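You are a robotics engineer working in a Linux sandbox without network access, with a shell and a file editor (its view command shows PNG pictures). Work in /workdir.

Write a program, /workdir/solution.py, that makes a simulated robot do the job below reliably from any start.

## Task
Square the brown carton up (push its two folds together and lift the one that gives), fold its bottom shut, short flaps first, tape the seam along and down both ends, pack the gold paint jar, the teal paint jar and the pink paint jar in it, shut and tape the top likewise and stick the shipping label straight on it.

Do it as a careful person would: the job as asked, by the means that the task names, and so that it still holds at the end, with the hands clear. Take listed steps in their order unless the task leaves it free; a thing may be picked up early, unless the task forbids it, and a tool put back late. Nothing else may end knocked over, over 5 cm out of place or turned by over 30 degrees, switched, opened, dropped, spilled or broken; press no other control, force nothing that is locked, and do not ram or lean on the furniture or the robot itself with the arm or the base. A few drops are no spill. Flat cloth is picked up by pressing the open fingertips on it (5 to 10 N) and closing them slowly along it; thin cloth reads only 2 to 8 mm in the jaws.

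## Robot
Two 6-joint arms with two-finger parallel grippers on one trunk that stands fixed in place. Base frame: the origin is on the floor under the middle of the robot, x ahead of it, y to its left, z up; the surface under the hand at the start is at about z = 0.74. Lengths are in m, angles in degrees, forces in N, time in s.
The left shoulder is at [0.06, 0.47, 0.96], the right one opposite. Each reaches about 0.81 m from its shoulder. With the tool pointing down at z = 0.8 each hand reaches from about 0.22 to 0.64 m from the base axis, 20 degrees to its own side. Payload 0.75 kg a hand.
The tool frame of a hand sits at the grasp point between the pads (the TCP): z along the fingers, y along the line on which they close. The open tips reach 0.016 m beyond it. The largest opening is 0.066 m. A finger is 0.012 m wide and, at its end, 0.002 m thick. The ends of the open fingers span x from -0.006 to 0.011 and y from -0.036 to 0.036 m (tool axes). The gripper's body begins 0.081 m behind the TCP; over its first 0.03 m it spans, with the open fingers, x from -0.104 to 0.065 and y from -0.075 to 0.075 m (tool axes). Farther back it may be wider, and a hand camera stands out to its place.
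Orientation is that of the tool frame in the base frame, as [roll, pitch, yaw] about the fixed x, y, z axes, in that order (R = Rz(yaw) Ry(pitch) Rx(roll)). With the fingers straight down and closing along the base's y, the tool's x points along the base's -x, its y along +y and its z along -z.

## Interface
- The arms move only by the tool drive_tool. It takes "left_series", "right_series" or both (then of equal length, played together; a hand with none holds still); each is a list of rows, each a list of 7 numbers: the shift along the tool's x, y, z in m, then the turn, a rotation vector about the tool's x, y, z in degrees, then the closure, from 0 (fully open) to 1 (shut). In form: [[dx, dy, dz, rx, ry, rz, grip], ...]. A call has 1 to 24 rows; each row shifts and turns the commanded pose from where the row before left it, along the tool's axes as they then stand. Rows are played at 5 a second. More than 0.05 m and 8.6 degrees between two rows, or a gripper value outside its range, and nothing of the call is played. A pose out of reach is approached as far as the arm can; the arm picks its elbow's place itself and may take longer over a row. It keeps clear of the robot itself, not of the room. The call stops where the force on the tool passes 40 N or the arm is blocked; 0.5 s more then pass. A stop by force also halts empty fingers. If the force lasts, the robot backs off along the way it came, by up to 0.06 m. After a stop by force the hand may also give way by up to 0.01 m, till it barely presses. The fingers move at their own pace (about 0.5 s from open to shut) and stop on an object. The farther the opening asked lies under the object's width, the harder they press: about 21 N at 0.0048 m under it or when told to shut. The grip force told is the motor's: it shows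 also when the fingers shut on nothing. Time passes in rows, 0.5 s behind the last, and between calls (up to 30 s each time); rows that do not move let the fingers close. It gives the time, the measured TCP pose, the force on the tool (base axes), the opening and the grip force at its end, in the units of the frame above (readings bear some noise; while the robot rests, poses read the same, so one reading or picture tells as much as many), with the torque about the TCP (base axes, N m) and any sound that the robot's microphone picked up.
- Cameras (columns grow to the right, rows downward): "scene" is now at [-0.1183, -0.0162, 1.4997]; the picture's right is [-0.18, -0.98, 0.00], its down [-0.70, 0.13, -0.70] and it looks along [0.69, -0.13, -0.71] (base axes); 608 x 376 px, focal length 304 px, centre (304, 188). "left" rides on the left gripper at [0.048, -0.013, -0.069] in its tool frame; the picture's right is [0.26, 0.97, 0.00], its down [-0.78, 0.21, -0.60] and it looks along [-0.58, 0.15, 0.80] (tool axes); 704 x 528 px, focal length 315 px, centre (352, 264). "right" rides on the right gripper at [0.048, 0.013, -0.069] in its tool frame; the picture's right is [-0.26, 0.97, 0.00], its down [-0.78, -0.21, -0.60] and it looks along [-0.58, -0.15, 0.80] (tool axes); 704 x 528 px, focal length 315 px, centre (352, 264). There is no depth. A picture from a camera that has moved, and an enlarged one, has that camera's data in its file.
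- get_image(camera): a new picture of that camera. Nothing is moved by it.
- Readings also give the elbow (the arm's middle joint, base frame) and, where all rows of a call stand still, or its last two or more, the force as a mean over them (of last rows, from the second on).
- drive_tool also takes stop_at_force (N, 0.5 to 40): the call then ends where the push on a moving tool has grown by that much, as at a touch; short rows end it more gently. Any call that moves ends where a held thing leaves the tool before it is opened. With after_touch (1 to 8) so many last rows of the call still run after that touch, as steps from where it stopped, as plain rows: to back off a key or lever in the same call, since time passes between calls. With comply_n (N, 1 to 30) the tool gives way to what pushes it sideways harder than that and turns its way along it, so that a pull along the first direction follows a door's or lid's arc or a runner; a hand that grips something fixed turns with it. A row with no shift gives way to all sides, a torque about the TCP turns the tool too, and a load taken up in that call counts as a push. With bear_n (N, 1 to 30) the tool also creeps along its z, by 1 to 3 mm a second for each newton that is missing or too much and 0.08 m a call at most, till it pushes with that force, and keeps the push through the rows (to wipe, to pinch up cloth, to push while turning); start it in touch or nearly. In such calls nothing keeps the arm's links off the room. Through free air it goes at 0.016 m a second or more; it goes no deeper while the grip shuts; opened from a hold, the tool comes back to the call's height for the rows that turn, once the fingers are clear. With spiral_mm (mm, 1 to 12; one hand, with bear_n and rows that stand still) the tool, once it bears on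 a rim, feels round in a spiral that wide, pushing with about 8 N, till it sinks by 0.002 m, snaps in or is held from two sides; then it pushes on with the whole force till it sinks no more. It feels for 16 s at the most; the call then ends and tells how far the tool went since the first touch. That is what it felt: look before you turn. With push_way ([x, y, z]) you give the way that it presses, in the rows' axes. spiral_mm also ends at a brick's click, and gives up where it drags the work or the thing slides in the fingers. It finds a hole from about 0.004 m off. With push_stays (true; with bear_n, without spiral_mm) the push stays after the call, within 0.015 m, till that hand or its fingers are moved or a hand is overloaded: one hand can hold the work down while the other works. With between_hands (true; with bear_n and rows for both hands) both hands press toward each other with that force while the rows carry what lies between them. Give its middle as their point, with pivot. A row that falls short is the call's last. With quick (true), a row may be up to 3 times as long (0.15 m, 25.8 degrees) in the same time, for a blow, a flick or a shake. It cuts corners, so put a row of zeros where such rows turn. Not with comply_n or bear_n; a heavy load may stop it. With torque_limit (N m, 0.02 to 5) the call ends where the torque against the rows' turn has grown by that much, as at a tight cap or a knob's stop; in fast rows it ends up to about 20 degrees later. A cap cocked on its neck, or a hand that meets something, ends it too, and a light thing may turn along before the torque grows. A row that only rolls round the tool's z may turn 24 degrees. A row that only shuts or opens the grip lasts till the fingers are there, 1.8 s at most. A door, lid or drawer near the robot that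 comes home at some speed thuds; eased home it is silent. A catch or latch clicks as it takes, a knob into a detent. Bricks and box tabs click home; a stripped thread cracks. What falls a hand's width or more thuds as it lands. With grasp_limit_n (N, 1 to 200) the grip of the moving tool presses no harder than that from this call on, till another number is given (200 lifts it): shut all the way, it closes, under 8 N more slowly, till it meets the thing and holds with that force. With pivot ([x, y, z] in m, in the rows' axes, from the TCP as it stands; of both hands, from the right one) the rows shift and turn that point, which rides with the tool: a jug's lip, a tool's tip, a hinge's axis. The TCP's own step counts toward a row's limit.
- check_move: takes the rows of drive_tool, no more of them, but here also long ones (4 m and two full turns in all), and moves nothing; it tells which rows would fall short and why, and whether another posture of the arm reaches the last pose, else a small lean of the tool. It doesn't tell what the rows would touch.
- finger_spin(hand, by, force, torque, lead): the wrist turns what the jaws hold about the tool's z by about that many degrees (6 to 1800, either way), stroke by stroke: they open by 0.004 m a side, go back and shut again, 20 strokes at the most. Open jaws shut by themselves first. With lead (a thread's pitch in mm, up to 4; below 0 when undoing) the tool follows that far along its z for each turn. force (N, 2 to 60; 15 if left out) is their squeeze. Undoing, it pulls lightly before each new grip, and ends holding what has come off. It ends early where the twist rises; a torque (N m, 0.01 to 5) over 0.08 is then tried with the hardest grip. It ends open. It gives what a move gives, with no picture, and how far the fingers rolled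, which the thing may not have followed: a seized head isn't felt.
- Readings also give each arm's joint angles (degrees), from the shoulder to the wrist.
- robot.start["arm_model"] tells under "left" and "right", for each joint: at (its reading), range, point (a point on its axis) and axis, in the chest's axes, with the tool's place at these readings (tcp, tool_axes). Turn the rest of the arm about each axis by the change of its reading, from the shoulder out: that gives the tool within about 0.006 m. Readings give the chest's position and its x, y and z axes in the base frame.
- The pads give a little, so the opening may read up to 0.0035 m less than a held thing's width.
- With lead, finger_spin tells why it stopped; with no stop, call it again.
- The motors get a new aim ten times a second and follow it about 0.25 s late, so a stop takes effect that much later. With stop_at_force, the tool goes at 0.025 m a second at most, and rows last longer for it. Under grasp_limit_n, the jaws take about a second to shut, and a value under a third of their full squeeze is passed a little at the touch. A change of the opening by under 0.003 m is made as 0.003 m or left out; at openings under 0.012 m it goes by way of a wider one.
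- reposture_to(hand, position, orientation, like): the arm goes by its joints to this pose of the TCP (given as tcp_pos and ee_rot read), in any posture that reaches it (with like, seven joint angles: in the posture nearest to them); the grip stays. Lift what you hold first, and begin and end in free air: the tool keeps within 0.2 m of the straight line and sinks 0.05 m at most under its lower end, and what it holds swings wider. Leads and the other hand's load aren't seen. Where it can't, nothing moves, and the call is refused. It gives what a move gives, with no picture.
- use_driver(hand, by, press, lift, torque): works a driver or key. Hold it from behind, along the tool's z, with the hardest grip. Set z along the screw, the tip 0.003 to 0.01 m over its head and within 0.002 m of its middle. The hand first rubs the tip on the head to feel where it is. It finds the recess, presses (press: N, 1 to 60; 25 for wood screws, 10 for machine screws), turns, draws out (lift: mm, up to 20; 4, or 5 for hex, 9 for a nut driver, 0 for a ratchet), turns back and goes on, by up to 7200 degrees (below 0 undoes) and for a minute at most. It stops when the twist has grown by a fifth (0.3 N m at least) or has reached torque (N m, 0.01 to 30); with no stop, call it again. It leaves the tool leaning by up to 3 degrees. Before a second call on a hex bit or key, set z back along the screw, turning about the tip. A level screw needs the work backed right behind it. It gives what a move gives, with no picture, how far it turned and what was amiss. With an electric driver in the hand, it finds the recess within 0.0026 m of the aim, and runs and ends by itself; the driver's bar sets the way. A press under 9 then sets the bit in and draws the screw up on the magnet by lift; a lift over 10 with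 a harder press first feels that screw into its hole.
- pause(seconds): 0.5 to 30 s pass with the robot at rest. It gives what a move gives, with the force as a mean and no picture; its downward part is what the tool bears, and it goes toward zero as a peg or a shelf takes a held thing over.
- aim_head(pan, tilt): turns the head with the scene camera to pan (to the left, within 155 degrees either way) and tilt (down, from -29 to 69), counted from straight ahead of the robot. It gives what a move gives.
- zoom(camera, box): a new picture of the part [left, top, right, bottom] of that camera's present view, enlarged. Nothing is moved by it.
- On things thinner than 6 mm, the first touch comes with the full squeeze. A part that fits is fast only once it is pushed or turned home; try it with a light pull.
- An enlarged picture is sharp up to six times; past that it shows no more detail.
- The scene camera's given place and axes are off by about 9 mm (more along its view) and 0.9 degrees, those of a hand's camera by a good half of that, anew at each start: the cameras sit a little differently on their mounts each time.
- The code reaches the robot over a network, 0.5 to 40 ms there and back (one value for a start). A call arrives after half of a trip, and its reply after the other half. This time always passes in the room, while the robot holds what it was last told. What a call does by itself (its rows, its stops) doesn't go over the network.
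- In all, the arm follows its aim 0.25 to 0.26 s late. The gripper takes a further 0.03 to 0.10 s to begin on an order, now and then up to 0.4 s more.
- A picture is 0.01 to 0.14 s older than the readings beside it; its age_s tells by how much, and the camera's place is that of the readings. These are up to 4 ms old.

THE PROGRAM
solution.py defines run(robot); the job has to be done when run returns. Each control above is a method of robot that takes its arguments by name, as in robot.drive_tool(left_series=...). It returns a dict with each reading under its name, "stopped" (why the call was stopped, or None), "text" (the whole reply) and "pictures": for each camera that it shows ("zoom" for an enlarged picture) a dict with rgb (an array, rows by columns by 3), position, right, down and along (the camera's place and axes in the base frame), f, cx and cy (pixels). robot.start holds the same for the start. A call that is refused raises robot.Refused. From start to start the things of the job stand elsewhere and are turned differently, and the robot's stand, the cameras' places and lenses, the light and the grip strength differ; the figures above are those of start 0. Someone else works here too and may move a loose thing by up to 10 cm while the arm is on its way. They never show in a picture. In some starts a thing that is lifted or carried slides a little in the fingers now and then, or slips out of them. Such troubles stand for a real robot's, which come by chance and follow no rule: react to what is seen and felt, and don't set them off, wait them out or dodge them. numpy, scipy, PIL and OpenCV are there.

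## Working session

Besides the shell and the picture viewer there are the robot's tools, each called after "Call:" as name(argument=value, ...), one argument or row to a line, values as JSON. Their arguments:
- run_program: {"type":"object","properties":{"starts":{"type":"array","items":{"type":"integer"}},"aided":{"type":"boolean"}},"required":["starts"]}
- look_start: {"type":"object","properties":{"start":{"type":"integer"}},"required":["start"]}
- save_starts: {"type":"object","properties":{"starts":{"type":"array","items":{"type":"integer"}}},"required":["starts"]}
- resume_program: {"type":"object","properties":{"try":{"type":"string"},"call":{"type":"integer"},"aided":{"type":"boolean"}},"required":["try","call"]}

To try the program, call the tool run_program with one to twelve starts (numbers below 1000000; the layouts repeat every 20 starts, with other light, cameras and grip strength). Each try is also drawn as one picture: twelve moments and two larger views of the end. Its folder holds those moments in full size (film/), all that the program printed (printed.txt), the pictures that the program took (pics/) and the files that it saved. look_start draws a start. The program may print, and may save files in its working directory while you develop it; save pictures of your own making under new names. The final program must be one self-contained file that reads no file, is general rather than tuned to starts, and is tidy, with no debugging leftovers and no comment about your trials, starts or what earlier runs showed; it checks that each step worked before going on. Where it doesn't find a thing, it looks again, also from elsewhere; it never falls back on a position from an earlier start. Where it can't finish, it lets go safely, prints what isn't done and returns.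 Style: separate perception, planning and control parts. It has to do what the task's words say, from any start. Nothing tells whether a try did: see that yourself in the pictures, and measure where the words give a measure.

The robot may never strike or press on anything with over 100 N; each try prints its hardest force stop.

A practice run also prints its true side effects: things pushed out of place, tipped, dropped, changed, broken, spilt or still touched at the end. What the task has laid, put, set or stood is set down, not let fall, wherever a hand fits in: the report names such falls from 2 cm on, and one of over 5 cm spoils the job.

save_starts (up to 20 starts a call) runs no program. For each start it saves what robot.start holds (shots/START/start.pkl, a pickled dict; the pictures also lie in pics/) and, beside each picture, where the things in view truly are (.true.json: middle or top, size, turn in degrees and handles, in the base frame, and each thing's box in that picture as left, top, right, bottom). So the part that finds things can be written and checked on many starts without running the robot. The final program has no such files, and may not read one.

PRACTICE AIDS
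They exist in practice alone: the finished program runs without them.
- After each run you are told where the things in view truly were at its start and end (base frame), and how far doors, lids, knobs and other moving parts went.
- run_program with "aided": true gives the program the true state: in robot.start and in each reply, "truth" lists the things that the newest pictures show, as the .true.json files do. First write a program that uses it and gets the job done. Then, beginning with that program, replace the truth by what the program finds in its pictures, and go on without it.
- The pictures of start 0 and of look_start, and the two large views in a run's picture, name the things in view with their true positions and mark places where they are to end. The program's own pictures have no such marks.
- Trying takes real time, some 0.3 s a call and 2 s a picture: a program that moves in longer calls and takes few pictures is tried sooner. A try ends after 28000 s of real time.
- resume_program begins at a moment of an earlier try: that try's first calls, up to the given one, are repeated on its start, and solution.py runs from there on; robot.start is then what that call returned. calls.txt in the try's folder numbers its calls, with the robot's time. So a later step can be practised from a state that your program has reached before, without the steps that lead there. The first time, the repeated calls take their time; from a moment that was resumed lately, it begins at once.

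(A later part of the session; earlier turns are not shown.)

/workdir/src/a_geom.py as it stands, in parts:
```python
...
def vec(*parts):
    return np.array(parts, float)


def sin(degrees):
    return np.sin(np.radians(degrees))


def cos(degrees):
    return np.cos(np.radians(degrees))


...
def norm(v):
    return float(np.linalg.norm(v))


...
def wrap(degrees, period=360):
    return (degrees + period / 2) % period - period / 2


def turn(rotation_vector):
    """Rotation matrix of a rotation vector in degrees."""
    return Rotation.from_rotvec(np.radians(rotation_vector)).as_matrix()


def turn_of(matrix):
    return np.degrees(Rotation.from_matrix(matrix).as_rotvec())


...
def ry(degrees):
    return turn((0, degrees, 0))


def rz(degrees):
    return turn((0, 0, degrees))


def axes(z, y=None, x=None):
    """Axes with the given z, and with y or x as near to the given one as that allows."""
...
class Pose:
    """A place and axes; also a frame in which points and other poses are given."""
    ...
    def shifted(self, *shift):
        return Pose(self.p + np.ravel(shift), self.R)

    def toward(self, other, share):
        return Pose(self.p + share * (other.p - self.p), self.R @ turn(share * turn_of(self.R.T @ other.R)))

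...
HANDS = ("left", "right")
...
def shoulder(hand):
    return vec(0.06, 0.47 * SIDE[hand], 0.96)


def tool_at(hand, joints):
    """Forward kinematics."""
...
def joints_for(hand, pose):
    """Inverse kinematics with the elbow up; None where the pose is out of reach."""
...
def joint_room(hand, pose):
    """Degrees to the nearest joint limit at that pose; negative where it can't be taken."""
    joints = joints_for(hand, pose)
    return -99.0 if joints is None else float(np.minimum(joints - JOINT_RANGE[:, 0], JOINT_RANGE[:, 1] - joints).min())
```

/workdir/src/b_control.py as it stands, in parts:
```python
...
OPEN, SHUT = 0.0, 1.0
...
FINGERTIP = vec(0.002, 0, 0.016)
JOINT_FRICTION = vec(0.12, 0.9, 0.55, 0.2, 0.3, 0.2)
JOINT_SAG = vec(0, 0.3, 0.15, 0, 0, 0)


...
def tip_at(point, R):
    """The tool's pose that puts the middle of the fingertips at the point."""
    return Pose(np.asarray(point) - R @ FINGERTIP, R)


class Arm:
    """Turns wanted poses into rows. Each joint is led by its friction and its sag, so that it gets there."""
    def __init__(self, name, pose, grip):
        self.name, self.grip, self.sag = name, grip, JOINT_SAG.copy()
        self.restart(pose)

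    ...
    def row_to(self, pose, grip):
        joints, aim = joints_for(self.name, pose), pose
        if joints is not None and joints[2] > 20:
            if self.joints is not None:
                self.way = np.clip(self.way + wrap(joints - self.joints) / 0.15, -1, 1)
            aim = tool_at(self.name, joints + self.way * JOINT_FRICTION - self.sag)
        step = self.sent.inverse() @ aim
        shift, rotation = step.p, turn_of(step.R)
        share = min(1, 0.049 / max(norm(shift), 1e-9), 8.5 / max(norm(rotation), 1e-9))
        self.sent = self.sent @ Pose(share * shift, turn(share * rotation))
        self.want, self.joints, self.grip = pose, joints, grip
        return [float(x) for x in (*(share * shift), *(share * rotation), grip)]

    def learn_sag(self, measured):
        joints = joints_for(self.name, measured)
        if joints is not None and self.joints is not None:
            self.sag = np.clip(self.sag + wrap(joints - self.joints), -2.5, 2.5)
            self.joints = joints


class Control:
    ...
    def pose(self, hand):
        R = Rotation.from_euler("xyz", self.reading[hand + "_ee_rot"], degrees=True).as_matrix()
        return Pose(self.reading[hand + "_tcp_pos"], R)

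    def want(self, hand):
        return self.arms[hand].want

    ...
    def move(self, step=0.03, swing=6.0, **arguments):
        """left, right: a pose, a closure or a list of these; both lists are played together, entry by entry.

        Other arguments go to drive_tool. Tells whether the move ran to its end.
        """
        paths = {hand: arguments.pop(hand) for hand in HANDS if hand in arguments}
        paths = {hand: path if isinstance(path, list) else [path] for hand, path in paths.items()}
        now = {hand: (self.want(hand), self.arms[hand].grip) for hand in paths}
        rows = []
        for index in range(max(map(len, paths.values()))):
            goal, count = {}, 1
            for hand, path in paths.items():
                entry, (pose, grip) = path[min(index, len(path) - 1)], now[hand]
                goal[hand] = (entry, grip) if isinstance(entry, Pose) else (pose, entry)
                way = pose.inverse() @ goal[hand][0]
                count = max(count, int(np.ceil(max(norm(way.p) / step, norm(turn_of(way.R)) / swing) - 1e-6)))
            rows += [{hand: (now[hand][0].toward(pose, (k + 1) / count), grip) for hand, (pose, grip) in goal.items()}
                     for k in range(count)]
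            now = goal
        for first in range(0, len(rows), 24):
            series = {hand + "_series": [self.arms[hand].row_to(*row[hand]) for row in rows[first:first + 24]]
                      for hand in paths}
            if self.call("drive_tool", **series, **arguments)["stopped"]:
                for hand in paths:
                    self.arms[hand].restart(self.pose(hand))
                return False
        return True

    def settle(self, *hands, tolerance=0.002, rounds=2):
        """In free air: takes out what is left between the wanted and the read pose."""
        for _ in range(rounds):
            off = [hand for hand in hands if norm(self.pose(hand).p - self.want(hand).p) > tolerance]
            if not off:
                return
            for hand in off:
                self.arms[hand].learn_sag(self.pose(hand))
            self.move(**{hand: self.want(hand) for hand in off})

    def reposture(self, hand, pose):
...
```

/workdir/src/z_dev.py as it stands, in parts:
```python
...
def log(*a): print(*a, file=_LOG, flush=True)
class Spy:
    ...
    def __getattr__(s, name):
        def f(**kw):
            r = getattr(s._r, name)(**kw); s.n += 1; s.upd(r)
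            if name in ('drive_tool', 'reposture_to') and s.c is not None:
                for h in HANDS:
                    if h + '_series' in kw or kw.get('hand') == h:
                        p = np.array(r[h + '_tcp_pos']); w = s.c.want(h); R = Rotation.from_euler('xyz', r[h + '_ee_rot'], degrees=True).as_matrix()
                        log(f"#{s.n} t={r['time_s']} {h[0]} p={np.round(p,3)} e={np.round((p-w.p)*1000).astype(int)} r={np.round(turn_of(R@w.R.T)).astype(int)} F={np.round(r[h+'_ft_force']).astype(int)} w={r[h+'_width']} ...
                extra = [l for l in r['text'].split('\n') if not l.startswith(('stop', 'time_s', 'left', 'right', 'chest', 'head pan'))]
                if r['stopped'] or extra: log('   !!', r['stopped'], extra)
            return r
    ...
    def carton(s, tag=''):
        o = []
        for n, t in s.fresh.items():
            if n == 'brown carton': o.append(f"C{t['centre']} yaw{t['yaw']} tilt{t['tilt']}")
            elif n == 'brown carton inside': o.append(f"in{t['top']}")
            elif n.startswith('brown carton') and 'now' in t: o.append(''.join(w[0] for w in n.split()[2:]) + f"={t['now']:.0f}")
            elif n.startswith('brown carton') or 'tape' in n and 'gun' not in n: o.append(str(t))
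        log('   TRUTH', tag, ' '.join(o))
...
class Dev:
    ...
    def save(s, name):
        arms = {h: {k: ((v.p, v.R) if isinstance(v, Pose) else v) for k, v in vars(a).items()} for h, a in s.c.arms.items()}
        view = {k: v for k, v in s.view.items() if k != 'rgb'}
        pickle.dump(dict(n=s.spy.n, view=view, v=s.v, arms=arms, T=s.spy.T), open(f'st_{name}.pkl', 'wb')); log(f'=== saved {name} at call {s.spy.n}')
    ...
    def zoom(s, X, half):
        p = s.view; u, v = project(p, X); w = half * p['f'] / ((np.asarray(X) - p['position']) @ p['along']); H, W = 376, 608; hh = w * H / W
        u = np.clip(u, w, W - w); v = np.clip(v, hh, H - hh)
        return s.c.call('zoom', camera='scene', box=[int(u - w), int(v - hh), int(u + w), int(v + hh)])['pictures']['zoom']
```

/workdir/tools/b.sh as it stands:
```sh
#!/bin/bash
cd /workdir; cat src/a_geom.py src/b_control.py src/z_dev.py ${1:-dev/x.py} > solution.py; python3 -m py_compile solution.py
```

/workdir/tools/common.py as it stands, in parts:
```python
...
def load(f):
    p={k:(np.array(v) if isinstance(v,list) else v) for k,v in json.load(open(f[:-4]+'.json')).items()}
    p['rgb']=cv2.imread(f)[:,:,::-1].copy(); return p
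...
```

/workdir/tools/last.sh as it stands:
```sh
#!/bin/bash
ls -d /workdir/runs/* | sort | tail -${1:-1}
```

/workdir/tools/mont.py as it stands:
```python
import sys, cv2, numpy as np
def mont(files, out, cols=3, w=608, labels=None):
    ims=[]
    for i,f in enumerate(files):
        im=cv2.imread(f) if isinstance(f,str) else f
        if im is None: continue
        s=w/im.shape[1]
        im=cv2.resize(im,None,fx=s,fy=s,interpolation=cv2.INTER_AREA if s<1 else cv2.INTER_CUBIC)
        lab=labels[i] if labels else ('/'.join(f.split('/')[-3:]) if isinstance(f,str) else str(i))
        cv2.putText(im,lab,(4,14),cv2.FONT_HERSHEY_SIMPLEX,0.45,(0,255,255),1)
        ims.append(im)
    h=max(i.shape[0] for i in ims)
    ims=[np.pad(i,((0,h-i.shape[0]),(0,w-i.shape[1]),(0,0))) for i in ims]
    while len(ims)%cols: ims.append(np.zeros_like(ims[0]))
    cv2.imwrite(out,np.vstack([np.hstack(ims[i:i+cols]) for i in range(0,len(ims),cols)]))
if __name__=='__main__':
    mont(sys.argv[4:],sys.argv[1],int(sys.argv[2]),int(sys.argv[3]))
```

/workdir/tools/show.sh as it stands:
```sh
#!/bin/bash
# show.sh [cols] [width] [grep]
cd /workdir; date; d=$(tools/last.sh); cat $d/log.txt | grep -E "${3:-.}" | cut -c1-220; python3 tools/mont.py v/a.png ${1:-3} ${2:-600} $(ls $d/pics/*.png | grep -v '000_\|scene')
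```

Call:
run_program(
  starts=[14],
  aided=true,
)

```text
start 14: the program ran to its end; ended at 18 s after 18 calls; force stops 1, the hardest at 46 N; side effects: none; picture: runs/017_start14/film.png
truly, at the start (base frame, m): brown carton middle [0.378, -0.125, 0.742], turned -90.0 degrees; gold paint jar middle [0.285, 0.065, 0.772], turned -83.0 degrees; brown carton inside top [0.336, -0.125, 0.818], turned -90.0 degrees; teal paint jar middle [0.323, 0.197, 0.772], turned 6.0 degrees; pink paint jar middle [0.405, 0.152, 0.772], turned 20.0 degrees; shipping label middle [0.52, 0.13, 0.815], turned -90.0 degrees; brown carton left bottom flap middle [0.296, -0.09, 0.748], turned to 0.0 degrees (shut 90.0, open 0.0); brown carton front bottom flap middle [0.292, -0.125, 0.742], turned to 0.0 degrees (shut 90.0, open 0.0); brown carton left wall middle [0.378, -0.09, 0.748], turned to 2.0 degrees (shut 90.0, open 0.0); brown carton back bottom flap middle [0.292, -0.275, 0.751], turned to 0.0 degrees (shut 90.0, open 0.0); brown carton back wall middle [0.378, -0.275, 0.751], turned to 178.0 degrees (shut 90.0, open 0.0); label feeder middle [0.546, 0.13, 0.777], turned -90.0 degrees; purple t-shirt middle [0.349, 0.353, 0.761], its own corners (two of the hem, then the upper outer ends) [[0.306, 0.345, 0.745], [0.292, 0.372, 0.742], [0.335, 0.308, 0.741], [0.292, 0.426, 0.741]], the middle of its top edge [0.388, 0.342, 0.746], 27% lying open; brown carton left top flap middle [0.46, -0.09, 0.748], turned to 0.0 degrees (shut 90.0, open 0.0); brown carton front top flap middle [0.464, -0.125, 0.742], turned to 0.0 degrees (shut 90.0, open 0.0); brown carton back top flap middle [0.464, -0.275, 0.751], turned to 0.0 degrees (shut 90.0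, open 0.0)
truly, at the end (base frame, m): brown carton middle [0.38, -0.101, 0.742], turned -90.0 degrees; gold paint jar middle [0.285, 0.065, 0.772], turned -83.0 degrees; brown carton inside top [0.338, -0.1, 0.818], turned -90.0 degrees; teal paint jar middle [0.323, 0.197, 0.772], turned 6.0 degrees; pink paint jar middle [0.405, 0.152, 0.772], turned 20.0 degrees; shipping label middle [0.52, 0.13, 0.815], turned -90.0 degrees; brown carton left wall middle [0.381, -0.065, 0.748], turned to 2.0 degrees (shut 90.0, open 0.0); brown carton right wall middle [0.379, -0.286, 0.744], turned to 2.0 degrees (shut 90.0, open 0.0); brown carton left top flap middle [0.463, -0.066, 0.748], turned to 0.0 degrees (shut 90.0, open 0.0); brown carton left bottom flap middle [0.298, -0.065, 0.748], turned to 0.0 degrees (shut 90.0, open 0.0); brown carton back wall middle [0.379, -0.25, 0.751], turned to 178.0 degrees (shut 90.0, open 0.0); brown carton right bottom flap middle [0.296, -0.285, 0.744], turned to -0.0 degrees (shut 90.0, open 0.0); brown carton front top flap middle [0.467, -0.101, 0.742], turned to 0.0 degrees (shut 90.0, open 0.0); brown carton front bottom flap middle [0.294, -0.1, 0.742], turned to 0.0 degrees (shut 90.0, open 0.0); red tape gun middle [0.409, -0.506, 0.769], turned 10.0 degrees; brown carton back bottom flap middle [0.293, -0.25, 0.751], turned to 0.0 degrees (shut 90.0, open 0.0)
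truly, parts that move: brown carton left bottom flap turns from 90 (shut) to 0 (open) degrees: 0 at the start, 0 to 0 on the way, 0 at the end; brown carton front bottom flap turns from 90 (shut) to 0 (open) degrees: 0 at the start, 0 to 0 on the way, 0 at the end; brown carton left wall turns from 90 (shut) to 0 (open) degrees: 2 at the start, 2 to 2 on the way, 2 at the end; brown carton back bottom flap turns from 90 (shut) to 0 (open) degrees: 0 at the start, 0 to 0 on the way, 0 at the end; brown carton back wall turns from 90 (shut) to 0 (open) degrees: 178 at the start, 178 to 178 on the way, 178 at the end; brown carton left top flap turns from 90 (shut) to 0 (open) degrees: 0 at the start, 0 to 0 on the way, 0 at the end; brown carton front top flap turns from 90 (shut) to 0 (open) degrees: 0 at the start, 0 to 0 on the way, 0 at the end; brown carton back top flap turns from 90 (shut) to 0 (open) degrees: 0 at the start, 0 to 0 on the way, 0 at the end
```

```bash
cd /workdir && tools/show.sh 2 600
```

```text
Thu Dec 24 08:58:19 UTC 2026
#1 t=1.1 l p=[0.33  0.248 1.01 ] e=[  4 110  -3] r=[0 1 0] F=[ 8 -7  3] w=0.0659 g=0 room=40
#2 t=2.5 r p=[ 0.331 -0.329  1.012] e=[  10 -179  -36] r=[0 1 0] F=[9 5 3] w=0.0659 g=0 room=34
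#5 t=7.0 l p=[0.367 0.016 0.762] e=[ -3   4 -11] r=[1 1 0] F=[0 2 3] w=0.0 g=24 room=28
#5 t=7.0 r p=[ 0.366 -0.408  0.772] e=[-4  0 -3] r=[0 1 0] F=[3 2 5] w=0.0 g=25 room=48
#6 t=7.7 l p=[0.37 0.01 0.77] e=[ 0 -1 -3] r=[0 0 0] F=[-2  1 -6] w=0.0 g=24 room=28
#6 t=7.7 r p=[ 0.372 -0.408  0.775] e=[2 0 0] r=[0 0 0] F=[ 0  1 -7] w=0.0 g=24 room=48
#7 t=8.4 l p=[0.367 0.011 0.773] e=[-3  0  0] r=[0 0 0] F=[ 6 -9 -6] w=0.0 g=23 room=28
#8 t=10.3 l p=[0.37  0.011 0.747] e=[ 0 -1  6] r=[0 0 0] F=[-1  0 -2] w=0.0 g=25 room=24
#8 t=10.3 r p=[ 0.372 -0.409  0.755] e=[ 2 -1 12] r=[0 0 0] F=[-1 -2  8] w=0.0 g=24 room=46
   !! stopped in row 6 (right hand): the force on the tool passed its limit at 46 N (the readings are from after the stop); the commanded pose is now the measured one []
z -0.006131088240390659 -0.0002242029789151223
#9 t=11.8 l p=[ 0.374 -0.014  0.761] e=[ 5 -5 22] r=[-2 -1  0] F=[-8 10  3] w=0.0 g=24 room=21
#9 t=11.8 r p=[ 0.374 -0.408  0.761] e=[4 0 3] r=[ 0 -1  0] F=[ 8  1 -7] w=0.0 g=0 room=48
#11 t=13.4 r p=[ 0.378 -0.383  0.764] e=[8 0 5] r=[ 0 -1  0] F=[-6 -3  4] w=0.0 g=0 room=48
   TRUTH touch C[0.378, -0.117, 0.742] yaw-90.0 tilt0 in[0.336, -0.117, 0.819] lw=2 ltf=0 lbf=0 bw=178 ftf=0 fbf=0 bbf=0 btf=0
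#12 t=14.5 r p=[ 0.377 -0.368  0.762] e=[7 0 4] r=[ 0 -1 -1] F=[-6 -2  4] w=0.0 g=0 room=48
   TRUTH push C[0.381, -0.102, 0.742] yaw-91.0 tilt0 in[0.339, -0.102, 0.819] lw=2 lbf=0 ltf=0 bw=178 fbf=0 ftf=0 bbf=0 btf=0
#15 t=15.9 r p=[ 0.376 -0.366  0.771] e=[6 1 3] r=[ 0 -1  0] F=[-2 -2 -8] w=0.0 g=0 room=49
   TRUTH lift0.012 C[0.38, -0.101, 0.742] yaw-90.0 tilt0 in[0.338, -0.1, 0.818] lw=2 ltf=0 lbf=0 bw=178 ftf=0 fbf=0 bbf=0 btf=0
#16 t=17.2 r p=[ 0.378 -0.366  0.782] e=[8 1 5] r=[ 0 -1  0] F=[ 4  0 -8] w=0.0 g=0 room=50
   TRUTH lift0.022 C[0.38, -0.101, 0.742] yaw-90.0 tilt0 in[0.338, -0.1, 0.818] lw=2 ltf=0 lbf=0 bw=178 ftf=0 fbf=0 bbf=0 btf=0
#17 t=18.5 r p=[ 0.377 -0.366  0.792] e=[7 0 4] r=[ 0 -1  0] F=[ 2  0 -6] w=0.0 g=0 room=50
   TRUTH lift0.032 C[0.38, -0.101, 0.742] yaw-90.0 tilt0 in[0.338, -0.1, 0.818] lw=2 ltf=0 lbf=0 bw=178 ftf=0 fbf=0 bbf=0 btf=0
=== saved open at call 18
```

View /workdir/v/a.png

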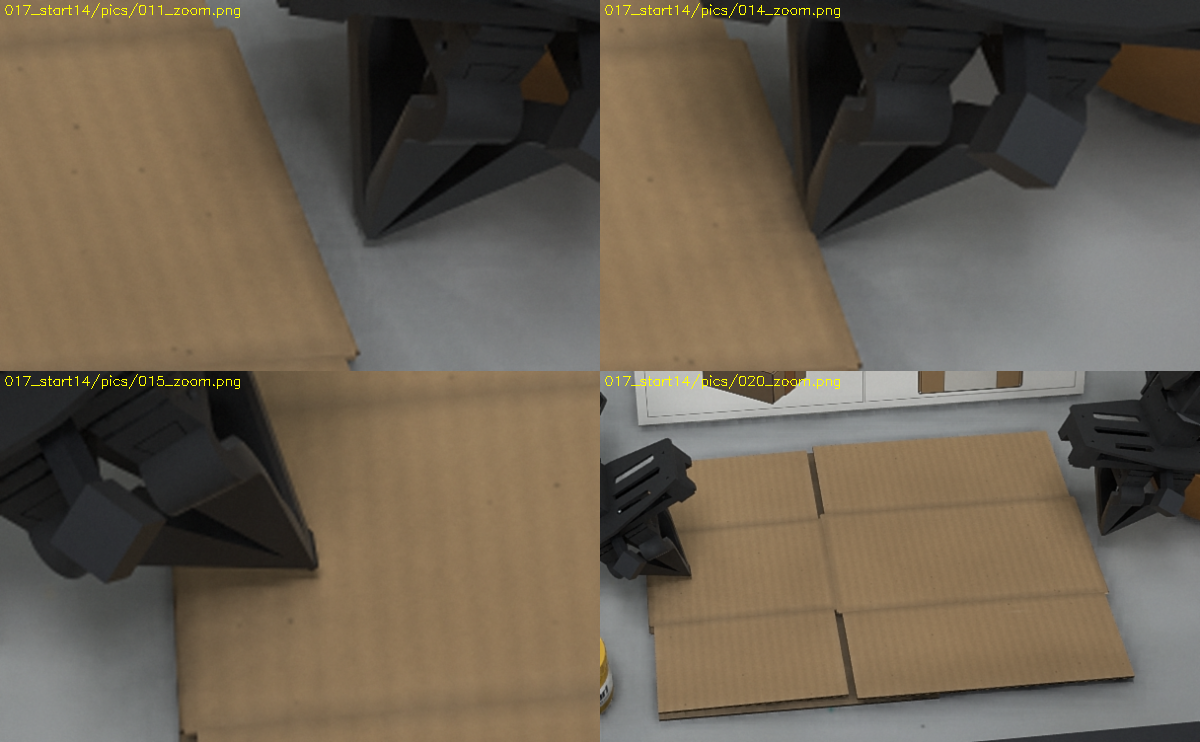

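```bash
cd /workdir && python3 - <<'EOF'
s=open('src/b_control.py').read()
s=s.replace('''            rows += [{hand: (now[hand][0].toward(pose, (k + 1) / count), grip) for hand, (pose, grip) in goal.items()}
                     for k in range(count)]
            now = goal
''','''            shares = [(k + 1) / count for k in range(count)]
            if index == last:
                shares[-1:] = [1 - left / size for left in EASING if left < 0.7 * size / count] + [1]
            rows += [{hand: (now[hand][0].toward(pose, share), grip) for hand, (pose, grip) in goal.items()}
                     for share in shares]
            now = goal
''')
s=s.replace('''        rows = []
        for index in range(max(map(len, paths.values()))):
            goal, count = {}, 1
''','''        rows, last = [], max(map(len, paths.values())) - 1
        for index in range(last + 1):
            goal, count, size = {}, 1, 0
''')
s=s.replace('''                count = max(count, int(np.ceil(max(norm(way.p) / step, norm(turn_of(way.R)) / swing) - 1e-6)))
''','''                count = max(count, int(np.ceil(max(norm(way.p) / step, norm(turn_of(way.R)) / swing) - 1e-6)))
                size = max(size, norm(way.p) + 0.003 * norm(turn_of(way.R)))
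''')
s=s.replace("JOINT_FRICTION =","EASING = (0.015, 0.006, 0.002)\nJOINT_FRICTION =")
open('src/b_control.py','w').write(s)
s=open('src/z_dev.py').read()
s=s.replace("if h + '_series' in kw or kw.get('hand') == h:","if h + '_series' in kw:")
open('src/z_dev.py','w').write(s)
EOF
cat > dev/x.py <<'EOF'
DOWN=axes((0,0,-1),y=(0,1,0))
def run(robot):
    d=Dev(robot); c=d.c; rng=np.random.default_rng(int(abs(robot.start['left_tcp_pos'][0])*1e4)); D=[]
    c.reposture('left',Pose((.33,.35,1.05),DOWN)); c.reposture('right',Pose((.33,-.35,1.05),DOWN))
    for i in range(64):
        W={}
        for h,s in (('left',1),('right',-1)):
            while True:
                if i%4==0 :
                    r=rng.uniform(.25,.72); az=rng.uniform(15,50)*s if r>.45 else rng.uniform(-20,30)*s
                    p=shoulder(h)*vec(1,1,0)+rz(az)@vec(r,0,rng.uniform(.93,1.08)); R=rz(az)@turn(rng.normal(size=3)*15)@ry(-25)@DOWN
                else:
                    k=(0.05,0.02,0.008)[i%4-1]
                    p=c.want(h).p+k*rng.normal(size=3)*0.6; R=turn(rng.normal(size=3)*k*60)@c.want(h).R
                P=Pose(p,R); q=joints_for(h,P)
                if joint_room(h,P)>15 and q[4]>20 and q[2]>25 and p[2]>.92 and p[0]<.62: break
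            W[h]=P
        c.move(**W)
        for h in W: D.append(dict(h=h,i=i,qw=c.arms[h].joints.tolist(),way=c.arms[h].way.tolist(),qc=(joints_for(h,c.arms[h].sent)).tolist(),qp=joints_for(h,c.pose(h)).tolist(),F=c.reading[h+'_ft_force'],T=c.reading[h+'_ft_torque']))
    json.dump(D,open('fr.json','w'))
EOF
tools/b.sh
```

```text
(no output)
```

Call:
run_program(
  starts=[13,11],
  aided=true,
)

```text
start 13: the program ran to its end; ended at 121 s after 66 calls; force stops 0; side effects: none; picture: runs/018_start13/film.png
truly, at the start (base frame, m): brown carton middle [0.478, -0.125, 0.742], turned -90.0 degrees; gold paint jar middle [0.353, 0.177, 0.772], turned 94.0 degrees; brown carton inside top [0.436, -0.125, 0.818], turned -90.0 degrees; teal paint jar middle [0.439, 0.2, 0.772], turned -26.0 degrees; pink paint jar middle [0.432, 0.059, 0.772], turned 178.0 degrees; shipping label middle [0.62, 0.13, 0.815], turned -90.0 degrees; brown carton left bottom flap middle [0.396, -0.09, 0.748], turned to 0.0 degrees (shut 90.0, open 0.0); brown carton front bottom flap middle [0.392, -0.125, 0.742], turned to 0.0 degrees (shut 90.0, open 0.0); brown carton left wall middle [0.478, -0.09, 0.748], turned to 2.0 degrees (shut 90.0, open 0.0); brown carton back bottom flap middle [0.392, -0.275, 0.751], turned to 0.0 degrees (shut 90.0, open 0.0); brown carton back wall middle [0.478, -0.275, 0.751], turned to 178.0 degrees (shut 90.0, open 0.0); brown carton left top flap middle [0.56, -0.09, 0.748], turned to 0.0 degrees (shut 90.0, open 0.0); brown carton front top flap middle [0.564, -0.125, 0.742], turned to 0.0 degrees (shut 90.0, open 0.0); purple t-shirt middle [0.449, 0.353, 0.761], its own corners (two of the hem, then the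 upper outer ends) [[0.406, 0.345, 0.745], [0.392, 0.372, 0.742], [0.435, 0.308, 0.741], [0.392, 0.426, 0.741]], the middle of its top edge [0.488, 0.342, 0.746], 27% lying open; brown carton back top flap middle [0.564, -0.275, 0.751], turned to 0.0 degrees (shut 90.0, open 0.0); label feeder middle [0.646, 0.13, 0.777], turned -90.0 degrees
truly, at the end (base frame, m): 
truly, parts that move: brown carton left bottom flap turns from 90 (shut) to 0 (open) degrees: 0 at the start, 0 to 0 on the way, 0 at the end; brown carton front bottom flap turns from 90 (shut) to 0 (open) degrees: 0 at the start, 0 to 0 on the way, 0 at the end; brown carton left wall turns from 90 (shut) to 0 (open) degrees: 2 at the start, 2 to 2 on the way, 2 at the end; brown carton back bottom flap turns from 90 (shut) to 0 (open) degrees: 0 at the start, 0 to 0 on the way, 0 at the end; brown carton back wall turns from 90 (shut) to 0 (open) degrees: 178 at the start, 178 to 178 on the way, 178 at the end; brown carton left top flap turns from 90 (shut) to 0 (open) degrees: 0 at the start, 0 to 0 on the way, 0 at the end; brown carton front top flap turns from 90 (shut) to 0 (open) degrees: 0 at the start, 0 to 0 on the way, 0 at the end; brown carton back top flap turns from 90 (shut) to 0 (open) degrees: 0 at the start, 0 to 0 on the way, 0 at the end

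start 11: the program ran to its end; ended at 122 s after 66 calls; force stops 0; side effects: none; picture: runs/018_start11/film.png
truly, at the start (base frame, m): brown carton middle [0.478, -0.075, 0.742], turned -90.0 degrees; gold paint jar middle [0.506, 0.213, 0.772], turned 55.0 degrees; brown carton inside top [0.436, -0.075, 0.818], turned -90.0 degrees; teal paint jar middle [0.361, 0.187, 0.772], turned 16.0 degrees; pink paint jar middle [0.463, 0.09, 0.772], turned -39.0 degrees; shipping label middle [0.62, 0.18, 0.815], turned -90.0 degrees; purple t-shirt middle [0.449, 0.403, 0.761], its own corners (two of the hem, then the upper outer ends) [[0.406, 0.395, 0.745], [0.392, 0.422, 0.742], [0.435, 0.358, 0.741], [0.392, 0.477, 0.741]], the middle of its top edge [0.488, 0.392, 0.746], 27% lying open; label feeder middle [0.646, 0.18, 0.777], turned -90.0 degrees; folded teal t-shirt middle [0.7, 0.421, 0.77], turned -89.0 degrees; brown carton left bottom flap middle [0.396, -0.04, 0.748], turned to 0.0 degrees (shut 90.0, open 0.0); brown carton front bottom flap middle [0.392, -0.075, 0.742], turned to 0.0 degrees (shut 90.0, open 0.0); folded teal t-shirt middle [0.706, 0.427, 0.75], turned -91.0 degrees; brown carton back bottom flap middle [0.392, -0.225, 0.751], turned to 0.0 degrees (shut 90.0, open 0.0); brown carton left wall middle [0.478, -0.04, 0.748], turned to 2.0 degrees (shut 90.0, open 0.0); brown carton back wall middle [0.478, -0.225, 0.751], turned to 178.0 degrees (shut 90.0, open 0.0); brown carton left top flap middle [0.56, -0.04, 0.748], turned to 0.0 degrees (shut 90.0, open 0.0)
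truly, at the end (base frame, m): 
truly, parts that move: brown carton left bottom flap turns from 90 (shut) to 0 (open) degrees: 0 at the start, 0 to 0 on the way, 0 at the end; brown carton front bottom flap turns from 90 (shut) to 0 (open) degrees: 0 at the start, 0 to 0 on the way, 0 at the end; brown carton back bottom flap turns from 90 (shut) to 0 (open) degrees: 0 at the start, 0 to 0 on the way, 0 at the end; brown carton left wall turns from 90 (shut) to 0 (open) degrees: 2 at the start, 2 to 2 on the way, 2 at the end; brown carton back wall turns from 90 (shut) to 0 (open) degrees: 178 at the start, 178 to 178 on the way, 178 at the end; brown carton left top flap turns from 90 (shut) to 0 (open) degrees: 0 at the start, 0 to 0 on the way, 0 at the end; brown carton front top flap turns from 90 (shut) to 0 (open) degrees: 0 at the start, 0 to 0 on the way, 0 at the end; brown carton back top flap turns from 90 (shut) to 0 (open) degrees: 0 at the start, 0 to 0 on the way, 0 at the end
```

```bash
cd /workdir; cat > tools/fr.py <<'EOF'
import json,glob,numpy as np
exec(open('/workdir/src/a_geom.py').read())
np.set_printoptions(precision=2,suppress=True,linewidth=200)
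def jac(h,q):
    P=tool_at(h,q); J=np.zeros((6,6))
    for j in range(6):
        dq=np.zeros(6); dq[j]=0.01; Q=tool_at(h,q+dq); J[:3,j]=(Q.p-P.p)/np.radians(.01); J[3:,j]=turn_of(Q.R@P.R.T)/.01
    return J
for f in sorted(glob.glob('/workdir/runs/018*/fr.json')):
    D=json.load(open(f))
    for h in HANDS:
        d=[x for x in D if x['h']==h]; g=lambda k:np.array([x[k] for x in d])
        qw,qc,qp,way=g('qw'),g('qc'),g('qp'),g('way'); e=qp-qc
        pe=np.array([tool_at(h,a).p-tool_at(h,b).p for a,b in zip(qp,qw)])*1000
        print(f[-18:],h,'pos err mean',pe.mean(0),'sd',pe.std(0),'max',np.abs(pe).max(0))
        tau=np.array([jac(h,q).T@np.r_[F,T] for q,F,T in zip(qp,g('F'),g('T'))])
        out=np.array([norm((tool_at(h,q).p-tool_at(h,q).R[:,2]*.1-shoulder(h))[:2]) for q in qp])-.45
        for j in range(6):
            m=np.abs(way[:,j])>.99; w=way[m,j]; X=np.c_[-w,np.ones(m.sum()),-w*out[m],out[m]]
            co=np.linalg.lstsq(X,e[m,j],rcond=None)[0]; k=np.polyfit(e[:,j],tau[:,j],1)
            print('  j',j,'fric,sag,fric/m,sag/m',co,'res %.2f'%np.std(e[m,j]-X@co),' K Nm/deg',k,'res %.2f'%np.std(tau[:,j]-np.polyval(k,e[:,j])))
EOF
python3 tools/fr.py
```

```text
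18_start11/fr.json left pos err mean [-0.53 -0.39 -6.1 ] sd [1.08 0.94 3.66] max [ 3.54  2.07 16.18]
  j 0 fric,sag,fric/m,sag/m [ 0.16  0.05 -0.06 -0.09] res 0.12  K Nm/deg [ 1.23 -0.06] res 0.74
  j 1 fric,sag,fric/m,sag/m [1.06 1.35 2.07 3.37] res 0.13  K Nm/deg [0.29 0.08] res 1.06
  j 2 fric,sag,fric/m,sag/m [ 0.45  0.27 -0.09  0.04] res 0.15  K Nm/deg [ 5.54 -1.45] res 1.19
  j 3 fric,sag,fric/m,sag/m [ 0.19 -0.15  0.   -0.05] res 0.28  K Nm/deg [ 0.18 -0.  ] res 0.31
  j 4 fric,sag,fric/m,sag/m [ 0.18  0.06 -0.39 -0.08] res 0.22  K Nm/deg [-1.59 -0.07] res 1.54
  j 5 fric,sag,fric/m,sag/m [ 0.17  0.04 -0.24 -0.17] res 0.34  K Nm/deg [-0.  0.] res 0.04
18_start11/fr.json right pos err mean [-0.69  0.17 -7.93] sd [1.14 0.67 4.94] max [ 4.    1.68 24.27]
  j 0 fric,sag,fric/m,sag/m [ 0.13 -0.01  0.35 -0.12] res 0.15  K Nm/deg [-0.15 -0.07] res 0.99
  j 1 fric,sag,fric/m,sag/m [1.1  1.28 1.99 3.11] res 0.16  K Nm/deg [0.03 0.34] res 1.04
  j 2 fric,sag,fric/m,sag/m [0.56 0.41 0.6  0.19] res 0.20  K Nm/deg [ 5.14 -2.  ] res 1.31
  j 3 fric,sag,fric/m,sag/m [0.17 0.11 0.67 0.81] res 0.23  K Nm/deg [0.06 0.03] res 0.33
  j 4 fric,sag,fric/m,sag/m [ 0.31  0.09  0.26 -0.07] res 0.21  K Nm/deg [-1.83  0.02] res 1.96
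  j 5 fric,sag,fric/m,sag/m [ 0.25 -0.01  0.57 -0.31] res 0.29  K Nm/deg [ 0.02 -0.  ] res 0.03
18_start13/fr.json left pos err mean [-0.88 -0.52 -7.85] sd [1.13 1.   4.04] max [ 2.99  4.35 19.65]
  j 0 fric,sag,fric/m,sag/m [ 0.13  0.01  0.08 -0.41] res 0.14  K Nm/deg [ 0.87 -0.21] res 0.63
  j 1 fric,sag,fric/m,sag/m [1.09 1.12 2.15 3.25] res 0.21  K Nm/deg [-0.18  0.75] res 1.26
  j 2 fric,sag,fric/m,sag/m [ 0.4   0.58 -0.13  1.11] res 0.37  K Nm/deg [ 4.31 -1.73] res 2.16
  j 3 fric,sag,fric/m,sag/m [0.18 0.03 0.35 0.24] res 0.27  K Nm/deg [0.08 0.09] res 0.25
  j 4 fric,sag,fric/m,sag/m [ 0.22  0.01  0.11 -0.53] res 0.29  K Nm/deg [-2.57  0.55] res 2.06
  j 5 fric,sag,fric/m,sag/m [ 0.2   0.05  0.02 -0.28] res 0.31  K Nm/deg [ 0.02 -0.  ] res 0.04
18_start13/fr.json right pos err mean [-0.91 -0.8  -5.68] sd [1.01 1.07 3.5 ] max [ 4.14  2.81 16.77]
  j 0 fric,sag,fric/m,sag/m [ 0.15 -0.09 -0.24  0.52] res 0.18  K Nm/deg [0.7  0.07] res 0.58
  j 1 fric,sag,fric/m,sag/m [1.04 1.2  2.22 3.77] res 0.14  K Nm/deg [0.19 0.23] res 1.06
  j 2 fric,sag,fric/m,sag/m [ 0.42  0.44  0.12 -0.22] res 0.22  K Nm/deg [ 5.23 -2.22] res 1.33
  j 3 fric,sag,fric/m,sag/m [ 0.25  0.02  0.66 -0.55] res 0.33  K Nm/deg [-0.07 -0.01] res 0.24
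  j 4 fric,sag,fric/m,sag/m [ 0.36 -0.09  0.92 -0.53] res 0.20  K Nm/deg [-0.2   0.11] res 1.63
  j 5 fric,sag,fric/m,sag/m [ 0.26 -0.12  0.54  0.48] res 0.43  K Nm/deg [0.   0.01] res 0.04
```

```bash
cd /workdir && python3 - <<'EOF'
s=open('src/b_control.py').read()
s=s.replace('''JOINT_FRICTION = vec(0.12, 0.9, 0.55, 0.2, 0.3, 0.2)
JOINT_SAG = vec(0, 0.3, 0.15, 0, 0, 0)
''','')
s=s.replace("self.name, self.grip, self.sag = name, grip, JOINT_SAG.copy()","self.name, self.grip, self.trim = name, grip, np.zeros(6)")
s=s.replace('''            aim = tool_at(self.name, joints + self.way * JOINT_FRICTION - self.sag)
''','''            out = norm((pose @ (0, 0, -0.1) - shoulder(self.name))[:2])
            friction = vec(0.14, 0.12 + 2.1 * out, 0.46, 0.18, 0.25, 0.2)
            sag = vec(0, 3.35 * out - 0.27, 0.42, 0, 0, 0)
            aim = tool_at(self.name, joints + self.way * friction - sag - self.trim)
''')
s=s.replace("def learn_sag(self","def learn_trim(self").replace("learn_sag","learn_trim")
s=s.replace("self.sag = np.clip(self.sag + wrap(joints - self.joints), -2.5, 2.5)","self.trim = np.clip(self.trim + 0.8 * wrap(joints - self.joints), -2.5, 2.5)")
s=s.replace("tolerance=0.002, rounds=2","tolerance=0.003, rounds=2")
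open('src/b_control.py','w').write(s)
EOF
cat > dev/x.py <<'EOF'
TABLE=0.74
DOWN=axes((0,0,-1),y=(0,1,0))
def flat_frame(d):
    t=d.spy.T['brown carton']; return Pose((*t['centre'][:2],TABLE),rz(t['yaw']+90))
def lean(side,tilt): return axes((0,-side*sin(tilt),-cos(tilt)),x=(-1,0,0))
def s_open(d):
    c=d.c
    c.reposture('left',Pose((.33,.25,1.02),DOWN)); c.reposture('right',Pose((.33,-.33,1.02),DOWN))
    d.aim(-5,50)
    F=flat_frame(d); RL=lean(1,32); RR=lean(-1,12)
    L=lambda y,z:F@tip_at((-.01,y,z),RL); R=lambda y,z:F@tip_at((-.01,y,z),RR)
    c.move(left=[SHUT,L(.128,.1),L(.128,.015)],right=[SHUT,R(-.28,.1),R(-.28,.015)])
    z={}
    for dz in (.005,0,-.004,-.008,-.012,-.016,-.02):
        W={h:f(y,dz) for h,f,y in (('left',L,.128),('right',R,-.28)) if h not in z}
        if not W: break
        c.move(**W,step=.005)
        for h in W:
            if c.pose(h).p[2]-c.want(h).p[2]>.004: z[h]=(c.pose(h)@FINGERTIP)[2]-TABLE
    zl,zr=z['left'],z['right']; log('z',zl,zr)
    c.move(left=L(.107,zl-.006),right=R(-.28,zr+.003),step=.005)
    d.zoom(F@(0,-.26,0),.06)
    c.move(right=R(-.255,zr+.003),step=.005); d.spy.carton('touch')
    c.move(right=R(-.24,zr+.003),step=.005); d.spy.carton('push')
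    d.zoom(F@(0,-.26,0),.06); d.zoom(F@(0,.11,0),.06)
    for z in (.012,.022,.032):
        c.move(right=R(-.238,zr+z),step=.003); d.spy.carton(f'lift{z}')
    d.zoom(F@(0,-.07,0),.25)
    d.v.update(zl=zl,zr=zr)
def run(robot):
    d=Dev(robot); s_open(d); d.save('open')
EOF
tools/b.sh
```

```text
(no output)
```

Call:
run_program(
  starts=[14],
  aided=true,
)

```text
start 14: the program ran to its end; ended at 21 s after 20 calls; force stops 0; side effects: order carton is still touched; order carton back is still touched; picture: runs/019_start14/film.png
truly, at the start (base frame, m): brown carton middle [0.378, -0.125, 0.742], turned -90.0 degrees; gold paint jar middle [0.285, 0.065, 0.772], turned -83.0 degrees; brown carton inside top [0.336, -0.125, 0.818], turned -90.0 degrees; teal paint jar middle [0.323, 0.197, 0.772], turned 6.0 degrees; pink paint jar middle [0.405, 0.152, 0.772], turned 20.0 degrees; shipping label middle [0.52, 0.13, 0.815], turned -90.0 degrees; brown carton left bottom flap middle [0.296, -0.09, 0.748], turned to 0.0 degrees (shut 90.0, open 0.0); brown carton front bottom flap middle [0.292, -0.125, 0.742], turned to 0.0 degrees (shut 90.0, open 0.0); brown carton left wall middle [0.378, -0.09, 0.748], turned to 2.0 degrees (shut 90.0, open 0.0); brown carton back bottom flap middle [0.292, -0.275, 0.751], turned to 0.0 degrees (shut 90.0, open 0.0); brown carton back wall middle [0.378, -0.275, 0.751], turned to 178.0 degrees (shut 90.0, open 0.0); label feeder middle [0.546, 0.13, 0.777], turned -90.0 degrees; purple t-shirt middle [0.349, 0.353, 0.761], its own corners (two of the hem, then the upper outer ends) [[0.306, 0.345, 0.745], [0.292, 0.372, 0.742], [0.335, 0.308, 0.741], [0.292, 0.426, 0.741]], the middle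 of its top edge [0.388, 0.342, 0.746], 27% lying open; brown carton left top flap middle [0.46, -0.09, 0.748], turned to 0.0 degrees (shut 90.0, open 0.0); brown carton front top flap middle [0.464, -0.125, 0.742], turned to 0.0 degrees (shut 90.0, open 0.0); brown carton back top flap middle [0.464, -0.275, 0.751], turned to 0.0 degrees (shut 90.0, open 0.0)
truly, at the end (base frame, m): brown carton middle [0.385, -0.12, 0.75], turned -91.0 degrees; gold paint jar middle [0.285, 0.065, 0.772], turned -83.0 degrees; brown carton inside top [0.344, -0.114, 0.826], turned -91.0 degrees; teal paint jar middle [0.323, 0.197, 0.772], turned 6.0 degrees; pink paint jar middle [0.405, 0.152, 0.772], turned 20.0 degrees; shipping label middle [0.52, 0.13, 0.815], turned -90.0 degrees; brown carton right wall middle [0.381, -0.305, 0.765], turned to 2.0 degrees (shut 90.0, open 0.0); brown carton left wall middle [0.386, -0.085, 0.754], turned to 2.0 degrees (shut 90.0, open 0.0); brown carton right bottom flap middle [0.299, -0.303, 0.766], turned to -0.0 degrees (shut 90.0, open 0.0); brown carton left top flap middle [0.469, -0.086, 0.754], turned to 0.0 degrees (shut 90.0, open 0.0); brown carton back wall middle [0.382, -0.269, 0.769], turned to 178.0 degrees (shut 90.0, open 0.0); brown carton left bottom flap middle [0.304, -0.083, 0.754], turned to 0.0 degrees (shut 90.0, open 0.0); red tape gun middle [0.409, -0.506, 0.769], turned 10.0 degrees; brown carton back bottom flap middle [0.296, -0.267, 0.77], turned to 0.0 degrees (shut 90.0, open 0.0); brown carton front top flap middle [0.472, -0.122, 0.75], turned to 0.1 degrees (shut 90.0, open 0.0); brown carton back top flap middle [0.469, -0.271, 0.769], turned to 0.0 degrees (shut 90.0, open 0.0)
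truly, parts that move: brown carton left bottom flap turns from 90 (shut) to 0 (open) degrees: 0 at the start, 0 to 0 on the way, 0 at the end; brown carton front bottom flap turns from 90 (shut) to 0 (open) degrees: 0 at the start, 0 to 0.1 on the way, 0.1 at the end; brown carton left wall turns from 90 (shut) to 0 (open) degrees: 2 at the start, 2 to 2 on the way, 2 at the end; brown carton back bottom flap turns from 90 (shut) to 0 (open) degrees: 0 at the start, 0 to 0 on the way, 0 at the end; brown carton back wall turns from 90 (shut) to 0 (open) degrees: 178 at the start, 178 to 178 on the way, 178 at the end; brown carton left top flap turns from 90 (shut) to 0 (open) degrees: 0 at the start, 0 to 0 on the way, 0 at the end; brown carton front top flap turns from 90 (shut) to 0 (open) degrees: 0 at the start, 0 to 0.1 on the way, 0.1 at the end; brown carton back top flap turns from 90 (shut) to 0 (open) degrees: 0 at the start, 0 to 0 on the way, 0 at the end
```

```bash
cd /workdir && tools/show.sh 4 400
```

```text
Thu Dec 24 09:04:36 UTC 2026
#5 t=7.6 l p=[0.368 0.013 0.766] e=[-2  2 -3] r=[1 0 0] F=[-7  8  4] w=0.0 g=24 room=27
#5 t=7.6 r p=[ 0.372 -0.408  0.77 ] e=[2 0 0] r=[0 0 0] F=[2 0 4] w=0.0 g=24 room=48
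#6 t=8.7 l p=[0.37  0.01  0.759] e=[-1 -1  1] r=[0 0 0] F=[-5  6  5] w=0.0 g=24 room=26
#6 t=8.7 r p=[ 0.371 -0.408  0.76 ] e=[ 1  0 -1] r=[0 0 0] F=[2 1 5] w=0.0 g=24 room=48
#7 t=9.6 l p=[0.369 0.01  0.755] e=[-1 -2  1] r=[0 0 0] F=[-4  6  4] w=0.0 g=24 room=25
#7 t=9.6 r p=[ 0.372 -0.409  0.756] e=[2 0 0] r=[0 0 0] F=[2 1 5] w=0.0 g=24 room=48
#8 t=10.5 l p=[0.369 0.01  0.749] e=[-1 -2  0] r=[0 0 0] F=[-7  7  5] w=0.0 g=24 room=25
#8 t=10.5 r p=[ 0.372 -0.409  0.756] e=[2 0 4] r=[0 0 0] F=[-7 -3 22] w=0.0 g=23 room=47
#9 t=11.4 l p=[0.369 0.01  0.746] e=[-1 -2  0] r=[0 0 0] F=[-8 10  7] w=0.0 g=24 room=24
#9 t=11.4 r p=[ 0.372 -0.409  0.755] e=[ 2 -1  8] r=[0 0 0] F=[-10  -4  30] w=0.0 g=24 room=46
#10 t=12.4 l p=[0.37  0.009 0.746] e=[ 0 -2  4] r=[0 0 0] F=[-9 13 14] w=0.0 g=24 room=24
z -0.007594263133006152 -0.00035478926442966685
#11 t=14.1 l p=[ 0.376 -0.007  0.746] e=[7 2 6] r=[0 0 0] F=[-10  18  14] w=0.0 g=24 room=21
#11 t=14.1 r p=[ 0.371 -0.41   0.757] e=[ 1 -1 -2] r=[0 0 0] F=[ 7 -1 -8] w=0.0 g=24 room=48
#13 t=15.8 r p=[ 0.374 -0.394  0.758] e=[  4 -11   0] r=[ 0 -1  0] F=[ -6 -17   5] w=0.0 g=23 room=48
   TRUTH touch C[0.379, -0.127, 0.742] yaw-90.0 tilt0 in[0.337, -0.128, 0.819] lw=2 ltf=0 bw=178 lbf=0 bbf=0 ftf=0 btf=0 fbf=0
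#14 t=17.3 r p=[ 0.374 -0.388  0.758] e=[  5 -20   0] r=[-1 -1 -1] F=[-11 -29  12] w=0.0 g=24 room=48
   TRUTH push C[0.384, -0.122, 0.742] yaw-91.0 tilt0 in[0.342, -0.122, 0.819] lw=2 ltf=0 bw=178 lbf=0 bbf=0 ftf=0 btf=0 fbf=0
#17 t=18.7 r p=[ 0.374 -0.386  0.764] e=[  4 -19  -4] r=[-1  0 -1] F=[  0 -25  -6] w=0.0 g=24 room=49
   TRUTH lift0.012 C[0.385, -0.121, 0.744] yaw-91.0 tilt1 in[0.344, -0.119, 0.82] lw=2 ltf=0 bw=178 lbf=0 bbf=0 ftf=0 btf=0 fbf=0
#18 t=20.0 r p=[ 0.374 -0.385  0.773] e=[  4 -19  -4] r=[-1  0 -1] F=[ -1 -24  -6] w=0.0 g=24 room=50
   TRUTH lift0.022 C[0.386, -0.12, 0.746] yaw-91.0 tilt2 in[0.344, -0.116, 0.823] lw=2 ltf=0 bw=178 lbf=0 bbf=0 ftf=0 btf=0 fbf=0
#19 t=21.3 r p=[ 0.373 -0.384  0.785] e=[  3 -17  -2] r=[-1  0 -1] F=[ -2 -22  -6] w=0.0 g=24 room=50
   TRUTH lift0.032 C[0.385, -0.12, 0.75] yaw-91.0 tilt4 in[0.344, -0.114, 0.826] lw=2 ltf=0 bw=178 lbf=0 bbf=0 ftf=0 btf=0 fbf=0
=== saved open at call 20
```

View /workdir/v/a.png

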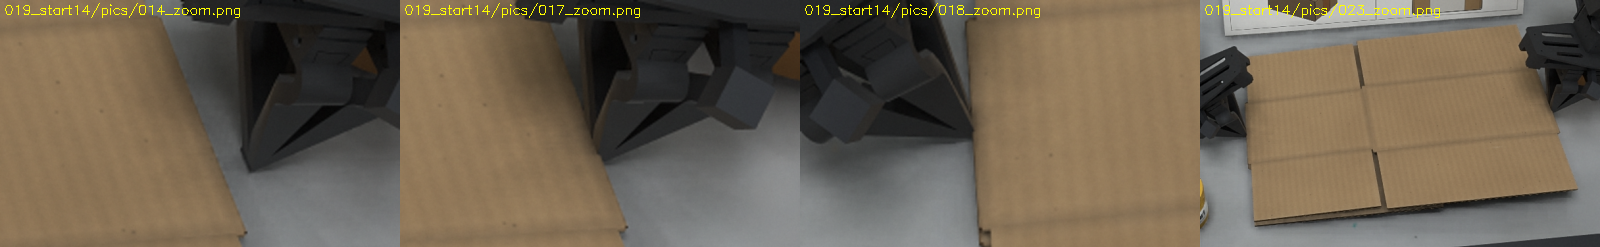

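```bash
cd /workdir && cat > dev/common.py <<'EOF'
TABLE=0.74
DOWN=axes((0,0,-1),y=(0,1,0))
def flat_frame(d):
    t=d.spy.T['brown carton']; return Pose((*t['centre'][:2],TABLE),rz(t['yaw']+90))
def lean(side,tilt): return axes((0,-side*sin(tilt),-cos(tilt)),x=(-1,0,0))
def feel_table(c,poses):
    z={}
    for dz in (.004,0,-.004,-.008,-.012,-.016,-.02):
        W={h:P.shifted(0,0,dz) for h,P in poses.items() if h not in z}
        if not W: break
        c.move(**W,step=.005)
        for h in W:
            if c.pose(h).p[2]-c.want(h).p[2]>.0032: z[h]=c.pose(h).p[2]-poses[h].p[2]
    return z
EOF
cat > tools/b.sh <<'EOF'
#!/bin/bash
cd /workdir; cat src/a_geom.py src/b_control.py src/z_dev.py dev/common.py ${1:-dev/x.py} > solution.py; python3 -m py_compile solution.py
EOF
cat > dev/x.py <<'EOF'
def s_open(d):
    c=d.c
    c.reposture('left',Pose((.33,.25,1.02),DOWN)); c.reposture('right',Pose((.33,-.33,1.02),DOWN))
    d.aim(-5,50)
    F=flat_frame(d); RL=lean(1,38); RR=lean(-1,32)
    L=lambda y,z:F@tip_at((-.015,y,z),RL); R=lambda y,z:F@tip_at((-.015,y,z),RR)
    c.move(left=[SHUT,L(.128,.1),L(.128,.015)],right=[SHUT,R(-.275,.1),R(-.275,.015)])
    z=feel_table(c,{'left':L(.128,0),'right':R(-.275,0)}); zl,zr=z['left'],z['right']; log(z)
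    c.move(left=L(.107,zl-.005),right=R(-.275,zr+.006),step=.005)
    for dz in (.0065,.0045,.0085,.0025):
        c.move(right=[R(-.275,zr+.015),R(-.275,zr+dz)],step=.005)
        c.move(right=R(-.258,zr+dz),step=.005); d.zoom(F@(0,-.26,0),.04)
        c.move(right=R(-.255,zr+dz+.01),step=.005); d.spy.carton(f'dz{dz}')
        for y in (-.25,-.245,-.24,-.235):
            c.move(right=R(y,zr+dz+.01),step=.005); d.spy.carton(f'y{y}')
            if d.spy.T['brown carton left wall']['now']>3: break
        c.move(right=[R(y,zr+dz),R(-.275,zr+dz)],step=.005); d.spy.carton('released')
def run(robot):
    d=Dev(robot); s_open(d); d.save('open')
EOF
tools/b.sh
```

```text
(no output)
```

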